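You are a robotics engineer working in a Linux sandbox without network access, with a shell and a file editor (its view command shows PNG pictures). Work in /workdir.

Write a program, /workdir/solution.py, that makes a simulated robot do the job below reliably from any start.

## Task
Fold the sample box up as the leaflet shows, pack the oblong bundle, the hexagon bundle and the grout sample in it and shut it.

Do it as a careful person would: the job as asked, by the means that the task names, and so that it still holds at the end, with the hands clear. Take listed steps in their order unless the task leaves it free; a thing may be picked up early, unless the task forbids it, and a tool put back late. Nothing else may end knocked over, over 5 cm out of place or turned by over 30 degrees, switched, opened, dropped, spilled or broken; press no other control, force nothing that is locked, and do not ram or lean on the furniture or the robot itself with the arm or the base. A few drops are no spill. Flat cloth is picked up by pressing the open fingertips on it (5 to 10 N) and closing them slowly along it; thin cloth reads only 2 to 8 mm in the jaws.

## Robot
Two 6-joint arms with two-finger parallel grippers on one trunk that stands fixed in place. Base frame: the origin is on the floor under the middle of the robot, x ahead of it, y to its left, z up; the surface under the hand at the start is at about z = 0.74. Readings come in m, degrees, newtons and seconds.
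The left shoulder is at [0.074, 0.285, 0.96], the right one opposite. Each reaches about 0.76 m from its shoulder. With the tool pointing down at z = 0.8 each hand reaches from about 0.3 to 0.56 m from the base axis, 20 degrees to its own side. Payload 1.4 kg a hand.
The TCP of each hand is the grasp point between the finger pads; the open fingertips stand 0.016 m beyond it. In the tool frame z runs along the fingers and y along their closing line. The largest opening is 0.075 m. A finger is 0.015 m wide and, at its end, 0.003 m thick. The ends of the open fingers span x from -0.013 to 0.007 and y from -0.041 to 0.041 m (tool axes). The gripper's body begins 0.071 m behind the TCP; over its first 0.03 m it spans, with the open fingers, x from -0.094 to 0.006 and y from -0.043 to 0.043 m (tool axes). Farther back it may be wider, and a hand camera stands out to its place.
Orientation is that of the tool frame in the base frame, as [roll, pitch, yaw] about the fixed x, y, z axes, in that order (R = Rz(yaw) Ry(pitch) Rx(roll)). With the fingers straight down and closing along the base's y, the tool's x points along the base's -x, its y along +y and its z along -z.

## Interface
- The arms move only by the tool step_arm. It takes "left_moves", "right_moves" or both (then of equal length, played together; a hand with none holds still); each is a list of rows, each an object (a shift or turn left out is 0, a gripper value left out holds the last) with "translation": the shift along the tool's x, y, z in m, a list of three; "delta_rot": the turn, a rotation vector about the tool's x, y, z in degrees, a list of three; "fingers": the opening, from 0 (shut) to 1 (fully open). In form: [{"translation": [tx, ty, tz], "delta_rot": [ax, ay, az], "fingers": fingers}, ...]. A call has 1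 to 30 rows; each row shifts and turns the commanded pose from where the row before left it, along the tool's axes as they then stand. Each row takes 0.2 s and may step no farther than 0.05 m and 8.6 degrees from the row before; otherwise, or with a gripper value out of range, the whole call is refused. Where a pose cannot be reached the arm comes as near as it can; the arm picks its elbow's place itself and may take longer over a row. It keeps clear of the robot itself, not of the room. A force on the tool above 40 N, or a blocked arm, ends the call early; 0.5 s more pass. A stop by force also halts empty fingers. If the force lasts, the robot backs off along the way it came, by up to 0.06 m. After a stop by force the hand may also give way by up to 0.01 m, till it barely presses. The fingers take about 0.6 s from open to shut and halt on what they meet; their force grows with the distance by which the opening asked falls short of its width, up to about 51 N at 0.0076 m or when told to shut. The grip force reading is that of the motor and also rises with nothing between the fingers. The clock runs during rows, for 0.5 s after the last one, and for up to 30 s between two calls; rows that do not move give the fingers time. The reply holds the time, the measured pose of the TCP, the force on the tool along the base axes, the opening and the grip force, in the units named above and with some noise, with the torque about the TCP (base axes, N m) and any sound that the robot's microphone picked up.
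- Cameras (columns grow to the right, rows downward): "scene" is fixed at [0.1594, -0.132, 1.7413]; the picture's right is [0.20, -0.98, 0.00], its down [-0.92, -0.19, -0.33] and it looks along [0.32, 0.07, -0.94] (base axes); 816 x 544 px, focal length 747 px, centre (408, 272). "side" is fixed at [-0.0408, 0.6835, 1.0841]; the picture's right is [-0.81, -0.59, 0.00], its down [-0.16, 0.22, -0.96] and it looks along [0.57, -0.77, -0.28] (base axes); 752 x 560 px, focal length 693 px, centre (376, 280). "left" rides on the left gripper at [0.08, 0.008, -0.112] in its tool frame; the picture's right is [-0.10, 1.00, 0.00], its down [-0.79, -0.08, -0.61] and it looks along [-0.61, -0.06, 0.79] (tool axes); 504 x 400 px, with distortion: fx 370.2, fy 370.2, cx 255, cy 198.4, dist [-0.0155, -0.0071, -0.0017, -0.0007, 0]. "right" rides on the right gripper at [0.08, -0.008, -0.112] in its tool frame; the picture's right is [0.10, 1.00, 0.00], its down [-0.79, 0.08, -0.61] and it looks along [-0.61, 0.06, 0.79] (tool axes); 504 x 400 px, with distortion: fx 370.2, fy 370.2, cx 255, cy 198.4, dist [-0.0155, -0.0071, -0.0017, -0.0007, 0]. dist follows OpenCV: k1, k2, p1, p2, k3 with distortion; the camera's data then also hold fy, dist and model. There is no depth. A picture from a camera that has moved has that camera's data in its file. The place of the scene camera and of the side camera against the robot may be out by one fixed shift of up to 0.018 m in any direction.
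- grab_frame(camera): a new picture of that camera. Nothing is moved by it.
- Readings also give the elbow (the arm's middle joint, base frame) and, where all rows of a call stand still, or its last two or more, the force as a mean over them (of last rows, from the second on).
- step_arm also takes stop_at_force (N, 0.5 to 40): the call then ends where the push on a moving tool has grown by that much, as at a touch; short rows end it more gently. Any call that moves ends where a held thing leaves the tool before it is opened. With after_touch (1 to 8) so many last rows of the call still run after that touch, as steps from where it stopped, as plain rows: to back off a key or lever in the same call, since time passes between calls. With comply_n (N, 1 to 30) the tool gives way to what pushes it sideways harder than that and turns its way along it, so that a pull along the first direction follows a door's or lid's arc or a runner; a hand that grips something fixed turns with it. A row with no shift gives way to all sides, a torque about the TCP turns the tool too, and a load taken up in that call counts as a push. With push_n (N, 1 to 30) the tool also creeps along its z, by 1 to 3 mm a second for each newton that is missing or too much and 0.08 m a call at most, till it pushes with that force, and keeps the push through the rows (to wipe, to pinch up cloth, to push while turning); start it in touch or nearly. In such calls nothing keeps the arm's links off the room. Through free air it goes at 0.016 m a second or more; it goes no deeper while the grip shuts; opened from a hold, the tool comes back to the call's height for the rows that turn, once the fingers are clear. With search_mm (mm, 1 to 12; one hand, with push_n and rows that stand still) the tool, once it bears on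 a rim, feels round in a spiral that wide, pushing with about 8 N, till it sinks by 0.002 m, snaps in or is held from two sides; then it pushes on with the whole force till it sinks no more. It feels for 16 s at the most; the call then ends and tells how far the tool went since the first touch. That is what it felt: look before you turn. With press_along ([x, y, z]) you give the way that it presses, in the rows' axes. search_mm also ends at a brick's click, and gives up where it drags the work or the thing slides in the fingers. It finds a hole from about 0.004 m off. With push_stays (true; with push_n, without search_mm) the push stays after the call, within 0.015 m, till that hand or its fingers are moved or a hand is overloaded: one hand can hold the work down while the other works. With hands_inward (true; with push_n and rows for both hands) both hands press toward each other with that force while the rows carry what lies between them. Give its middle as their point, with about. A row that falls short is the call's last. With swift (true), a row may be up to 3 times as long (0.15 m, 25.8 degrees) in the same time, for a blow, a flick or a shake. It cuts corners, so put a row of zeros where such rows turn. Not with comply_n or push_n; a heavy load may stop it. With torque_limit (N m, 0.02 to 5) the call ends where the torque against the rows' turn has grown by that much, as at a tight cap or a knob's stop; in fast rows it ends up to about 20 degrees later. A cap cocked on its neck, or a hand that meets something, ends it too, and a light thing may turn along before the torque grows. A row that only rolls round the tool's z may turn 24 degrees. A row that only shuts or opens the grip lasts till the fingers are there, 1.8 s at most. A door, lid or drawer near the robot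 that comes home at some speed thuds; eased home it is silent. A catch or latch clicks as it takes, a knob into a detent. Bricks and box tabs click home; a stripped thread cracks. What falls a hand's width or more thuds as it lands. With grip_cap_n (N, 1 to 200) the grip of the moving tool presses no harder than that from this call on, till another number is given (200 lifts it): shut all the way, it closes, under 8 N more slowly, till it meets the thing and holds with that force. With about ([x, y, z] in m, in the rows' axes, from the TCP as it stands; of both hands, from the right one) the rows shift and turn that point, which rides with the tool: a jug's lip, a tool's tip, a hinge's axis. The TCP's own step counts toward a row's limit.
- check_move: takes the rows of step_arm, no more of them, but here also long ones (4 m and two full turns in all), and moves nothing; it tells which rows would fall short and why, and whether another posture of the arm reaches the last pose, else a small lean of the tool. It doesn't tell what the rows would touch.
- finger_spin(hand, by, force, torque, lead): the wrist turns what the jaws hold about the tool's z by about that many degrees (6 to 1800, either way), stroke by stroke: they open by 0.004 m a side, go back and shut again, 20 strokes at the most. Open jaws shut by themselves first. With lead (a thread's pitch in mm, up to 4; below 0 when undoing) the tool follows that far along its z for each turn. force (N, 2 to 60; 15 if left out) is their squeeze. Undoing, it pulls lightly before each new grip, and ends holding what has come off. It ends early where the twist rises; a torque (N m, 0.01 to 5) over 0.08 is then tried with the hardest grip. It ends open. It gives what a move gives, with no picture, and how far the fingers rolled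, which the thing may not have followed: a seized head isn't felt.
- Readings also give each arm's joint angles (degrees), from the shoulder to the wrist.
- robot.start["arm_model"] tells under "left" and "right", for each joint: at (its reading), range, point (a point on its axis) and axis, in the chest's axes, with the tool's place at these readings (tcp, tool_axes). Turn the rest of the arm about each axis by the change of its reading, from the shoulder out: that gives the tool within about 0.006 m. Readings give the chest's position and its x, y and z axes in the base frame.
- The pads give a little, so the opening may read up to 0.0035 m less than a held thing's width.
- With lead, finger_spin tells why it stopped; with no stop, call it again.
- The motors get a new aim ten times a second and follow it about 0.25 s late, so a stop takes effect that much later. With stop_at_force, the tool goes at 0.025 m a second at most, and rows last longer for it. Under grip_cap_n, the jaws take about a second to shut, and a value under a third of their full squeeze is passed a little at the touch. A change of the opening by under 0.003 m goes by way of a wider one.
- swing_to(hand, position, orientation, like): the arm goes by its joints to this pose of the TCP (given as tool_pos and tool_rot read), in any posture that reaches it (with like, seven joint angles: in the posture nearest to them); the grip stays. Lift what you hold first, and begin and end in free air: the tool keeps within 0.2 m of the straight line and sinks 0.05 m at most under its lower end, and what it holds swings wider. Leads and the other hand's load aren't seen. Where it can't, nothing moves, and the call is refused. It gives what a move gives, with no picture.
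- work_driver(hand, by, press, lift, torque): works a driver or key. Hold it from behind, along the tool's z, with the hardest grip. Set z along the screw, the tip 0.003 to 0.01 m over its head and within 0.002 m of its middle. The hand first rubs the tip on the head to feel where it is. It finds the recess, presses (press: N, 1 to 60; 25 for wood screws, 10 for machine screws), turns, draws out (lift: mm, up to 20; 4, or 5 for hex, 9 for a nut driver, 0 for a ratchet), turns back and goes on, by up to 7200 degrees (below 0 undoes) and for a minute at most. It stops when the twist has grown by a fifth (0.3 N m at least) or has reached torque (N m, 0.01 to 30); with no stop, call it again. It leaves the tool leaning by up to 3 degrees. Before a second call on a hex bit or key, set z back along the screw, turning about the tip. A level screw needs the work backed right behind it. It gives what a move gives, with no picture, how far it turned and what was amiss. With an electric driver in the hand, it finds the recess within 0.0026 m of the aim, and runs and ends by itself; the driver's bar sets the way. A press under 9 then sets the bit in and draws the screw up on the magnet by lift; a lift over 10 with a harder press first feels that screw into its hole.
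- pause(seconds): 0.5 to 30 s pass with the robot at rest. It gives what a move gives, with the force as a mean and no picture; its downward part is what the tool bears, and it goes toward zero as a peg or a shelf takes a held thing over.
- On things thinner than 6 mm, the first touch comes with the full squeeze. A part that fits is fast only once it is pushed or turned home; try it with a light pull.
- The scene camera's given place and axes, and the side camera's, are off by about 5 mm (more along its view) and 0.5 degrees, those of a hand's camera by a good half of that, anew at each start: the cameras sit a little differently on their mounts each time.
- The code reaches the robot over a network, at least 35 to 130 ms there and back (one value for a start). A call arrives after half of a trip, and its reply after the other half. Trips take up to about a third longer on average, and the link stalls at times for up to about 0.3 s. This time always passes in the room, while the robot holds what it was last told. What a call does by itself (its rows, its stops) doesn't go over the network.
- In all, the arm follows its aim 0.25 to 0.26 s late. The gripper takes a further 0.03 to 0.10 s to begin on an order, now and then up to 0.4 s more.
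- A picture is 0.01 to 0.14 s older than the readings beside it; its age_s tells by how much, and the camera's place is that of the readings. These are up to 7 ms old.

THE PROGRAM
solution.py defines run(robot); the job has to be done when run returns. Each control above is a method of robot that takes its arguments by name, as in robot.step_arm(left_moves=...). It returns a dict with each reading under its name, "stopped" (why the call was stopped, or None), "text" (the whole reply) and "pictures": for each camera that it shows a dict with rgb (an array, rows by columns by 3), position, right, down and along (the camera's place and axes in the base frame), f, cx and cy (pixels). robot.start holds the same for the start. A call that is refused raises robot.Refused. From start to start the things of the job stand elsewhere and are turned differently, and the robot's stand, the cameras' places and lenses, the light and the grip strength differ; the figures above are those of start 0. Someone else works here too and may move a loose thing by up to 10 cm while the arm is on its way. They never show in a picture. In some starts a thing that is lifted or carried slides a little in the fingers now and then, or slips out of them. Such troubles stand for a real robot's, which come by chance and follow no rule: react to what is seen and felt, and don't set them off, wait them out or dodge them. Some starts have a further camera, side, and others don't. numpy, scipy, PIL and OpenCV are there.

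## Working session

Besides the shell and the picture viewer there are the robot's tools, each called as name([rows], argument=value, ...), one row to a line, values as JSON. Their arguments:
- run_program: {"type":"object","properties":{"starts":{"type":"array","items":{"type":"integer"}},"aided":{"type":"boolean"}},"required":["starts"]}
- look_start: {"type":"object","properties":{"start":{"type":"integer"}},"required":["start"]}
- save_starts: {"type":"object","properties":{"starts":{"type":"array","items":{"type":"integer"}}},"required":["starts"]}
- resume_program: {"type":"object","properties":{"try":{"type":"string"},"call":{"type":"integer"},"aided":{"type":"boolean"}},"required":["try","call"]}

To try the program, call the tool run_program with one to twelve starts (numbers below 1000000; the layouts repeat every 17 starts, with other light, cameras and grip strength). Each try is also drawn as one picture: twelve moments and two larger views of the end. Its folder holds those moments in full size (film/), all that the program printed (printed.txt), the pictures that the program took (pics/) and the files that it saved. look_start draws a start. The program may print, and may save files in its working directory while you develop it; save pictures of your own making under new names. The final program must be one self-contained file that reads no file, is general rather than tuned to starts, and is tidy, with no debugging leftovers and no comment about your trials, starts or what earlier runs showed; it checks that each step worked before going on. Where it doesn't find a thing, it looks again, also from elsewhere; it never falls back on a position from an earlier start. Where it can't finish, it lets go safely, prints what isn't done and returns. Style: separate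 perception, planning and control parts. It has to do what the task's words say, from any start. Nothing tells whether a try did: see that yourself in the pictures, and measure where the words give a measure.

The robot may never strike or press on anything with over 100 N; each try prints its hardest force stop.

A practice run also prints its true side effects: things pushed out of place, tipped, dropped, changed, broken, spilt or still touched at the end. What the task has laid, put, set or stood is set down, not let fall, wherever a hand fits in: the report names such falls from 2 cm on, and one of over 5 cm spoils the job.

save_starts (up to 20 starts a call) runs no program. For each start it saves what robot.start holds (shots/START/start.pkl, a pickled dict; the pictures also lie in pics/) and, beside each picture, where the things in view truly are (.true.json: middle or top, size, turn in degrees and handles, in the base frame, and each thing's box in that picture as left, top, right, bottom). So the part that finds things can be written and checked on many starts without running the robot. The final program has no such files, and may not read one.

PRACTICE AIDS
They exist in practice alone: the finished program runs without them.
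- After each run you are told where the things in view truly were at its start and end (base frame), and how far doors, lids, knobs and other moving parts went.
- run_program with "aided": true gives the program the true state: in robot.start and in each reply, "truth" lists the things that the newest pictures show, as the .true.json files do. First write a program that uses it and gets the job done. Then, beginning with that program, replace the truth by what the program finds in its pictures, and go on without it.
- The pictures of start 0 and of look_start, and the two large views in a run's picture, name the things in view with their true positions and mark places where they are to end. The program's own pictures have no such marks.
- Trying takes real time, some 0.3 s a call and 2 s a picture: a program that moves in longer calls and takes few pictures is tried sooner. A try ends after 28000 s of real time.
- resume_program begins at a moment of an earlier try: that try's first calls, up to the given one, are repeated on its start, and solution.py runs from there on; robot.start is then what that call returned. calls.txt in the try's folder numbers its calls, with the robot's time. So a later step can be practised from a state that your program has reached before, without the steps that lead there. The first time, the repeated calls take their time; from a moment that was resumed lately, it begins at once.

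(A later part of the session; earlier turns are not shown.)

run_program(starts=[0,8,17], aided=true)

```text
start 0: the program ran to its end; ended at 372 s after 281 calls; force stops 0; side effects: none; picture: runs/021_start0/film.png
truly, at the start (base frame, m): sample box middle [0.415, -0.011, 0.741], turned 27.0 degrees; oblong bundle middle [0.444, -0.365, 0.75], turned -12.0 degrees; sample box inside top [0.415, -0.009, 0.743], turned 27.0 degrees; hexagon bundle middle [0.358, -0.232, 0.75], turned 76.0 degrees; grout sample middle [0.57, -0.247, 0.755], turned -47.0 degrees; sample box left back ear middle [0.263, 0.033, 0.741], turned to 0.0 degrees (shut 90.0, open 0.0); sample box back wall middle [0.368, 0.085, 0.741], turned to -0.0 degrees (shut 90.0, open 0.0); sample box left lid wing middle [0.225, 0.132, 0.741], turned to 0.0 degrees (shut 90.0, open 0.0); sample box left side middle [0.311, -0.063, 0.741], turned to 0.0 degrees (shut 90.0, open 0.0); sample box lid middle [0.322, 0.177, 0.741], turned to -0.0 degrees (shut 90.0, open 0.0); sample box left front ear middle [0.359, -0.159, 0.741], turned to -0.0 degrees (shut 90.0, open 0.0); sample box right back ear middle [0.472, 0.137, 0.741], turned to 0.0 degrees (shut 90.0, open 0.0); sample box lid flap middle [0.278, 0.264, 0.741], turned to 0.0 degrees (shut 90.0, open 0.0); sample box right lid wing middle [0.416, 0.227, 0.741], turned to 0.0 degrees (shut 90.0, open 0.0); sample box front wall middle [0.463, -0.107, 0.741], turned to -0.0 degrees (shut 90.0, open 0.0); sample box right side middle [0.52, 0.042, 0.741], turned to 0.0 degrees (shut 90.0, open 0.0)
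truly, at the end (base frame, m): sample box middle [0.437, 0.012, 0.741], turned 40.0 degrees; oblong bundle middle [0.444, -0.365, 0.75], turned -12.0 degrees; sample box inside top [0.436, 0.013, 0.743], turned 40.0 degrees; hexagon bundle middle [0.358, -0.232, 0.75], turned 76.0 degrees; grout sample middle [0.57, -0.247, 0.755], turned -47.0 degrees; sample box right back ear middle [0.443, 0.116, 0.774], turned to 94.7 degrees (shut 90.0, open 0.0); sample box left side middle [0.363, -0.051, 0.766], turned to 76.0 degrees (shut 90.0, open 0.0); sample box left back ear middle [0.331, 0.029, 0.773], turned to 83.9 degrees (shut 90.0, open 0.0); sample box left front ear middle [0.433, -0.133, 0.767], turned to 2.4 degrees (shut 90.0, open 0.0); sample box right side middle [0.513, 0.075, 0.766], turned to 73.2 degrees (shut 90.0, open 0.0); sample box back wall middle [0.368, 0.094, 0.742], turned to 0.0 degrees (shut 90.0, open 0.0); sample box front wall middle [0.506, -0.071, 0.742], turned to 0.0 degrees (shut 90.0, open 0.0); sample box right front ear middle [0.544, -0.005, 0.774], turned to 83.6 degrees (shut 90.0, open 0.0); sample box right lid wing middle [0.382, 0.243, 0.742], turned to 0.1 degrees (shut 90.0, open 0.0); sample box wall top middle [0.525, -0.093, 0.742], turned to 0.3 degrees (shut 90.0, open 0.0); sample box lid middle [0.303, 0.172, 0.742], turned to -0.0 degrees (shut 90.0, open 0.0)
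truly, parts that move: sample box left back ear turns from 90 (shut) to 0 (open) degrees: 0 at the start, -9.3 to 147.3 on the way, 83.9 at the end; sample box back wall turns from 90 (shut) to 0 (open) degrees: -0 at the start, -4.2 to 1.7 on the way, 0 at the end; sample box left lid wing turns from 90 (shut) to 0 (open) degrees: 0 at the start, 0 to 0.1 on the way, 0.1 at the end; sample box left side turns from 90 (shut) to 0 (open) degrees: 0 at the start, 0 to 139.1 on the way, 76 at the end; sample box lid turns from 90 (shut) to 0 (open) degrees: -0 at the start, -0.6 to 2.5 on the way, -0 at the end; sample box left front ear turns from 90 (shut) to 0 (open) degrees: -0 at the start, -9.4 to 15 on the way, 2.4 at the end; sample box right back ear turns from 90 (shut) to 0 (open) degrees: 0 at the start, -3.7 to 167.4 on the way, 94.7 at the end; sample box lid flap turns from 90 (shut) to 0 (open) degrees: 0 at the start, 0 to 0 on the way, 0 at the end

start 8: the program ran to its end; ended at 503 s after 412 calls; force stops 0; side effects: sample box inner is still touched; picture: runs/021_start8/film.png
truly, at the start (base frame, m): sample box middle [0.395, 0.108, 0.741], turned 39.0 degrees; oblong bundle middle [0.495, -0.144, 0.75], turned -123.0 degrees; sample box inside top [0.394, 0.11, 0.743], turned 39.0 degrees; hexagon bundle middle [0.321, -0.141, 0.75], turned 14.0 degrees; grout sample middle [0.515, -0.251, 0.755], turned -102.0 degrees; sample box left side middle [0.304, 0.035, 0.741], turned to 0.0 degrees (shut 90.0, open 0.0); sample box left back ear middle [0.237, 0.118, 0.741], turned to 0.0 degrees (shut 90.0, open 0.0); sample box back wall middle [0.328, 0.192, 0.741], turned to -0.0 degrees (shut 90.0, open 0.0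); sample box left front ear middle [0.371, -0.049, 0.741], turned to -0.0 degrees (shut 90.0, open 0.0); sample box front wall middle [0.462, 0.024, 0.741], turned to -0.0 degrees (shut 90.0, open 0.0); sample box wall top middle [0.48, 0.002, 0.741], turned to -0.0 degrees (shut 90.0, open 0.0); sample box right side middle [0.487, 0.181, 0.741], turned to -0.0 degrees (shut 90.0, open 0.0); sample box left lid wing middle [0.179, 0.208, 0.741], turned to 0.0 degrees (shut 90.0, open 0.0); sample box inner wall middle [0.498, -0.02, 0.741], turned to -0.0 degrees (shut 90.0, open 0.0); sample box lid middle [0.264, 0.272, 0.741], turned to -0.0 degrees (shut 90.0, open 0.0); sample box right back ear middle [0.42, 0.265, 0.741], turned to 0.0 degrees (shut 90.0, open 0.0)
truly, at the end (base frame, m): sample box middle [0.331, 0.147, 0.742], turned 50.0 degrees; oblong bundle middle [0.495, -0.144, 0.75], turned -123.0 degrees; sample box inside top [0.329, 0.148, 0.743], turned 50.0 degrees; hexagon bundle middle [0.321, -0.141, 0.75], turned 14.0 degrees; grout sample middle [0.515, -0.251, 0.755], turned -102.0 degrees; sample box inner wall middle [0.397, 0.091, 0.823], turned to 5.2 degrees (shut 90.0, open 0.0); sample box wall top middle [0.401, 0.088, 0.795], turned to 17.8 degrees (shut 90.0, open 0.0); sample box front wall middle [0.397, 0.091, 0.767], turned to 78.4 degrees (shut 90.0, open 0.0); sample box right front ear middle [0.441, 0.16, 0.779], turned to 94.7 degrees (shut 90.0, open 0.0); sample box right back ear middle [0.324, 0.258, 0.778], turned to 92.8 degrees (shut 90.0, open 0.0); sample box left back ear middle [0.221, 0.134, 0.778], turned to 94.9 degrees (shut 90.0, open 0.0); sample box left front ear middle [0.335, 0.038, 0.778], turned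 to 99.3 degrees (shut 90.0, open 0.0); sample box back wall middle [0.249, 0.216, 0.742], turned to 0.0 degrees (shut 90.0, open 0.0); sample box right side middle [0.398, 0.227, 0.763], turned to 57.9 degrees (shut 90.0, open 0.0); sample box left side middle [0.263, 0.066, 0.763], turned to 58.5 degrees (shut 90.0, open 0.0); sample box lid middle [0.171, 0.281, 0.741], turned to -0.0 degrees (shut 90.0, open 0.0)
truly, parts that move: sample box left side turns from 90 (shut) to 0 (open) degrees: 0 at the start, 0 to 139.8 on the way, 58.5 at the end; sample box left back ear turns from 90 (shut) to 0 (open) degrees: 0 at the start, -10.9 to 167 on the way, 94.9 at the end; sample box back wall turns from 90 (shut) to 0 (open) degrees: -0 at the start, -1 to 2 on the way, 0 at the end; sample box left front ear turns from 90 (shut) to 0 (open) degrees: -0 at the start, -10.9 to 172 on the way, 99.3 at the end; sample box front wall turns from 90 (shut) to 0 (open) degrees: -0 at the start, -5.7 to 128.8 on the way, 78.4 at the end; sample box wall top turns from 90 (shut) to 0 (open) degrees: -0 at the start, -0 to 37 on the way, 17.8 at the end; sample box right side turns from 90 (shut) to 0 (open) degrees: -0 at the start, -0 to 137.1 on the way, 57.9 at the end; sample box left lid wing turns from 90 (shut) to 0 (open) degrees: 0 at the start, 0 to 0 on the way, -0 at the end

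start 17: the program ran to its end; ended at 453 s after 326 calls; force stops 1, the hardest at 40 N; side effects: none; picture: runs/021_start17/film.png
truly, at the start (base frame, m): sample box middle [0.415, -0.011, 0.741], turned 27.0 degrees; oblong bundle middle [0.444, -0.365, 0.75], turned -12.0 degrees; sample box inside top [0.415, -0.009, 0.743], turned 27.0 degrees; hexagon bundle middle [0.358, -0.232, 0.75], turned 76.0 degrees; grout sample middle [0.57, -0.247, 0.755], turned -47.0 degrees; sample box left back ear middle [0.263, 0.033, 0.741], turned to 0.0 degrees (shut 90.0, open 0.0); sample box left front ear middle [0.359, -0.159, 0.741], turned to -0.0 degrees (shut 90.0, open 0.0); sample box left lid wing middle [0.225, 0.132, 0.741], turned to 0.0 degrees (shut 90.0, open 0.0); sample box back wall middle [0.368, 0.085, 0.741], turned to -0.0 degrees (shut 90.0, open 0.0); sample box left side middle [0.311, -0.063, 0.741], turned to 0.0 degrees (shut 90.0, open 0.0); sample box lid middle [0.322, 0.177, 0.741], turned to -0.0 degrees (shut 90.0, open 0.0); sample box inner wall middle [0.489, -0.158, 0.741], turned to -0.0 degrees (shut 90.0, open 0.0); sample box lid flap middle [0.278, 0.264, 0.741], turned to 0.0 degrees (shut 90.0, open 0.0); sample box wall top middle [0.476, -0.132, 0.741], turned to -0.0 degrees (shut 90.0, open 0.0); sample box right back ear middle [0.472, 0.137, 0.741], turned to 0.0 degrees (shut 90.0, open 0.0); sample box right lid wing middle [0.416, 0.227, 0.741], turned to 0.0 degrees (shut 90.0, open 0.0)
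truly, at the end (base frame, m): sample box middle [0.447, 0.023, 0.741], turned 33.0 degrees; oblong bundle middle [0.444, -0.365, 0.75], turned -12.0 degrees; sample box inside top [0.446, 0.025, 0.743], turned 33.0 degrees; hexagon bundle middle [0.358, -0.232, 0.75], turned 76.0 degrees; grout sample middle [0.57, -0.247, 0.755], turned -47.0 degrees; sample box right back ear middle [0.464, 0.126, 0.773], turned to 93.5 degrees (shut 90.0, open 0.0); sample box left back ear middle [0.343, 0.047, 0.775], turned to 93.6 degrees (shut 90.0, open 0.0); sample box left side middle [0.362, -0.031, 0.766], turned to 69.5 degrees (shut 90.0, open 0.0); sample box back wall middle [0.388, 0.113, 0.742], turned to 0.0 degrees (shut 90.0, open 0.0); sample box right lid wing middle [0.421, 0.26, 0.742], turned to 0.0 degrees (shut 90.0, open 0.0); sample box lid middle [0.333, 0.199, 0.742], turned to -0.0 degrees (shut 90.0, open 0.0); sample box right side middle [0.529, 0.076, 0.766], turned to 75.3 degrees (shut 90.0, open 0.0); sample box left front ear middle [0.423, -0.12, 0.766], turned to 5.5 degrees (shut 90.0, open 0.0); sample box front wall middle [0.505, -0.067, 0.742], turned to 0.0 degrees (shut 90.0, open 0.0); sample box right front ear middle [0.549, -0.007, 0.774], turned to 83.3 degrees (shut 90.0, open 0.0); sample box wall top middle [0.52, -0.091, 0.742], turned to 0.1 degrees (shut 90.0, open 0.0)
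truly, parts that move: sample box left back ear turns from 90 (shut) to 0 (open) degrees: 0 at the start, -12.5 to 164.5 on the way, 93.6 at the end; sample box left front ear turns from 90 (shut) to 0 (open) degrees: -0 at the start, -12.6 to 19.4 on the way, 5.5 at the end; sample box left lid wing turns from 90 (shut) to 0 (open) degrees: 0 at the start, 0 to 0.1 on the way, 0.1 at the end; sample box back wall turns from 90 (shut) to 0 (open) degrees: -0 at the start, -3.4 to 1.7 on the way, 0 at the end; sample box left side turns from 90 (shut) to 0 (open) degrees: 0 at the start, 0 to 140.6 on the way, 69.5 at the end; sample box lid turns from 90 (shut) to 0 (open) degrees: -0 at the start, -0.9 to 2.5 on the way, -0 at the end; sample box inner wall turns from 90 (shut) to 0 (open) degrees: -0 at the start, -0 to 2.2 on the way, 1.2 at the end; sample box lid flap turns from 90 (shut) to 0 (open) degrees: 0 at the start, 0 to 0 on the way, 0 at the end
```

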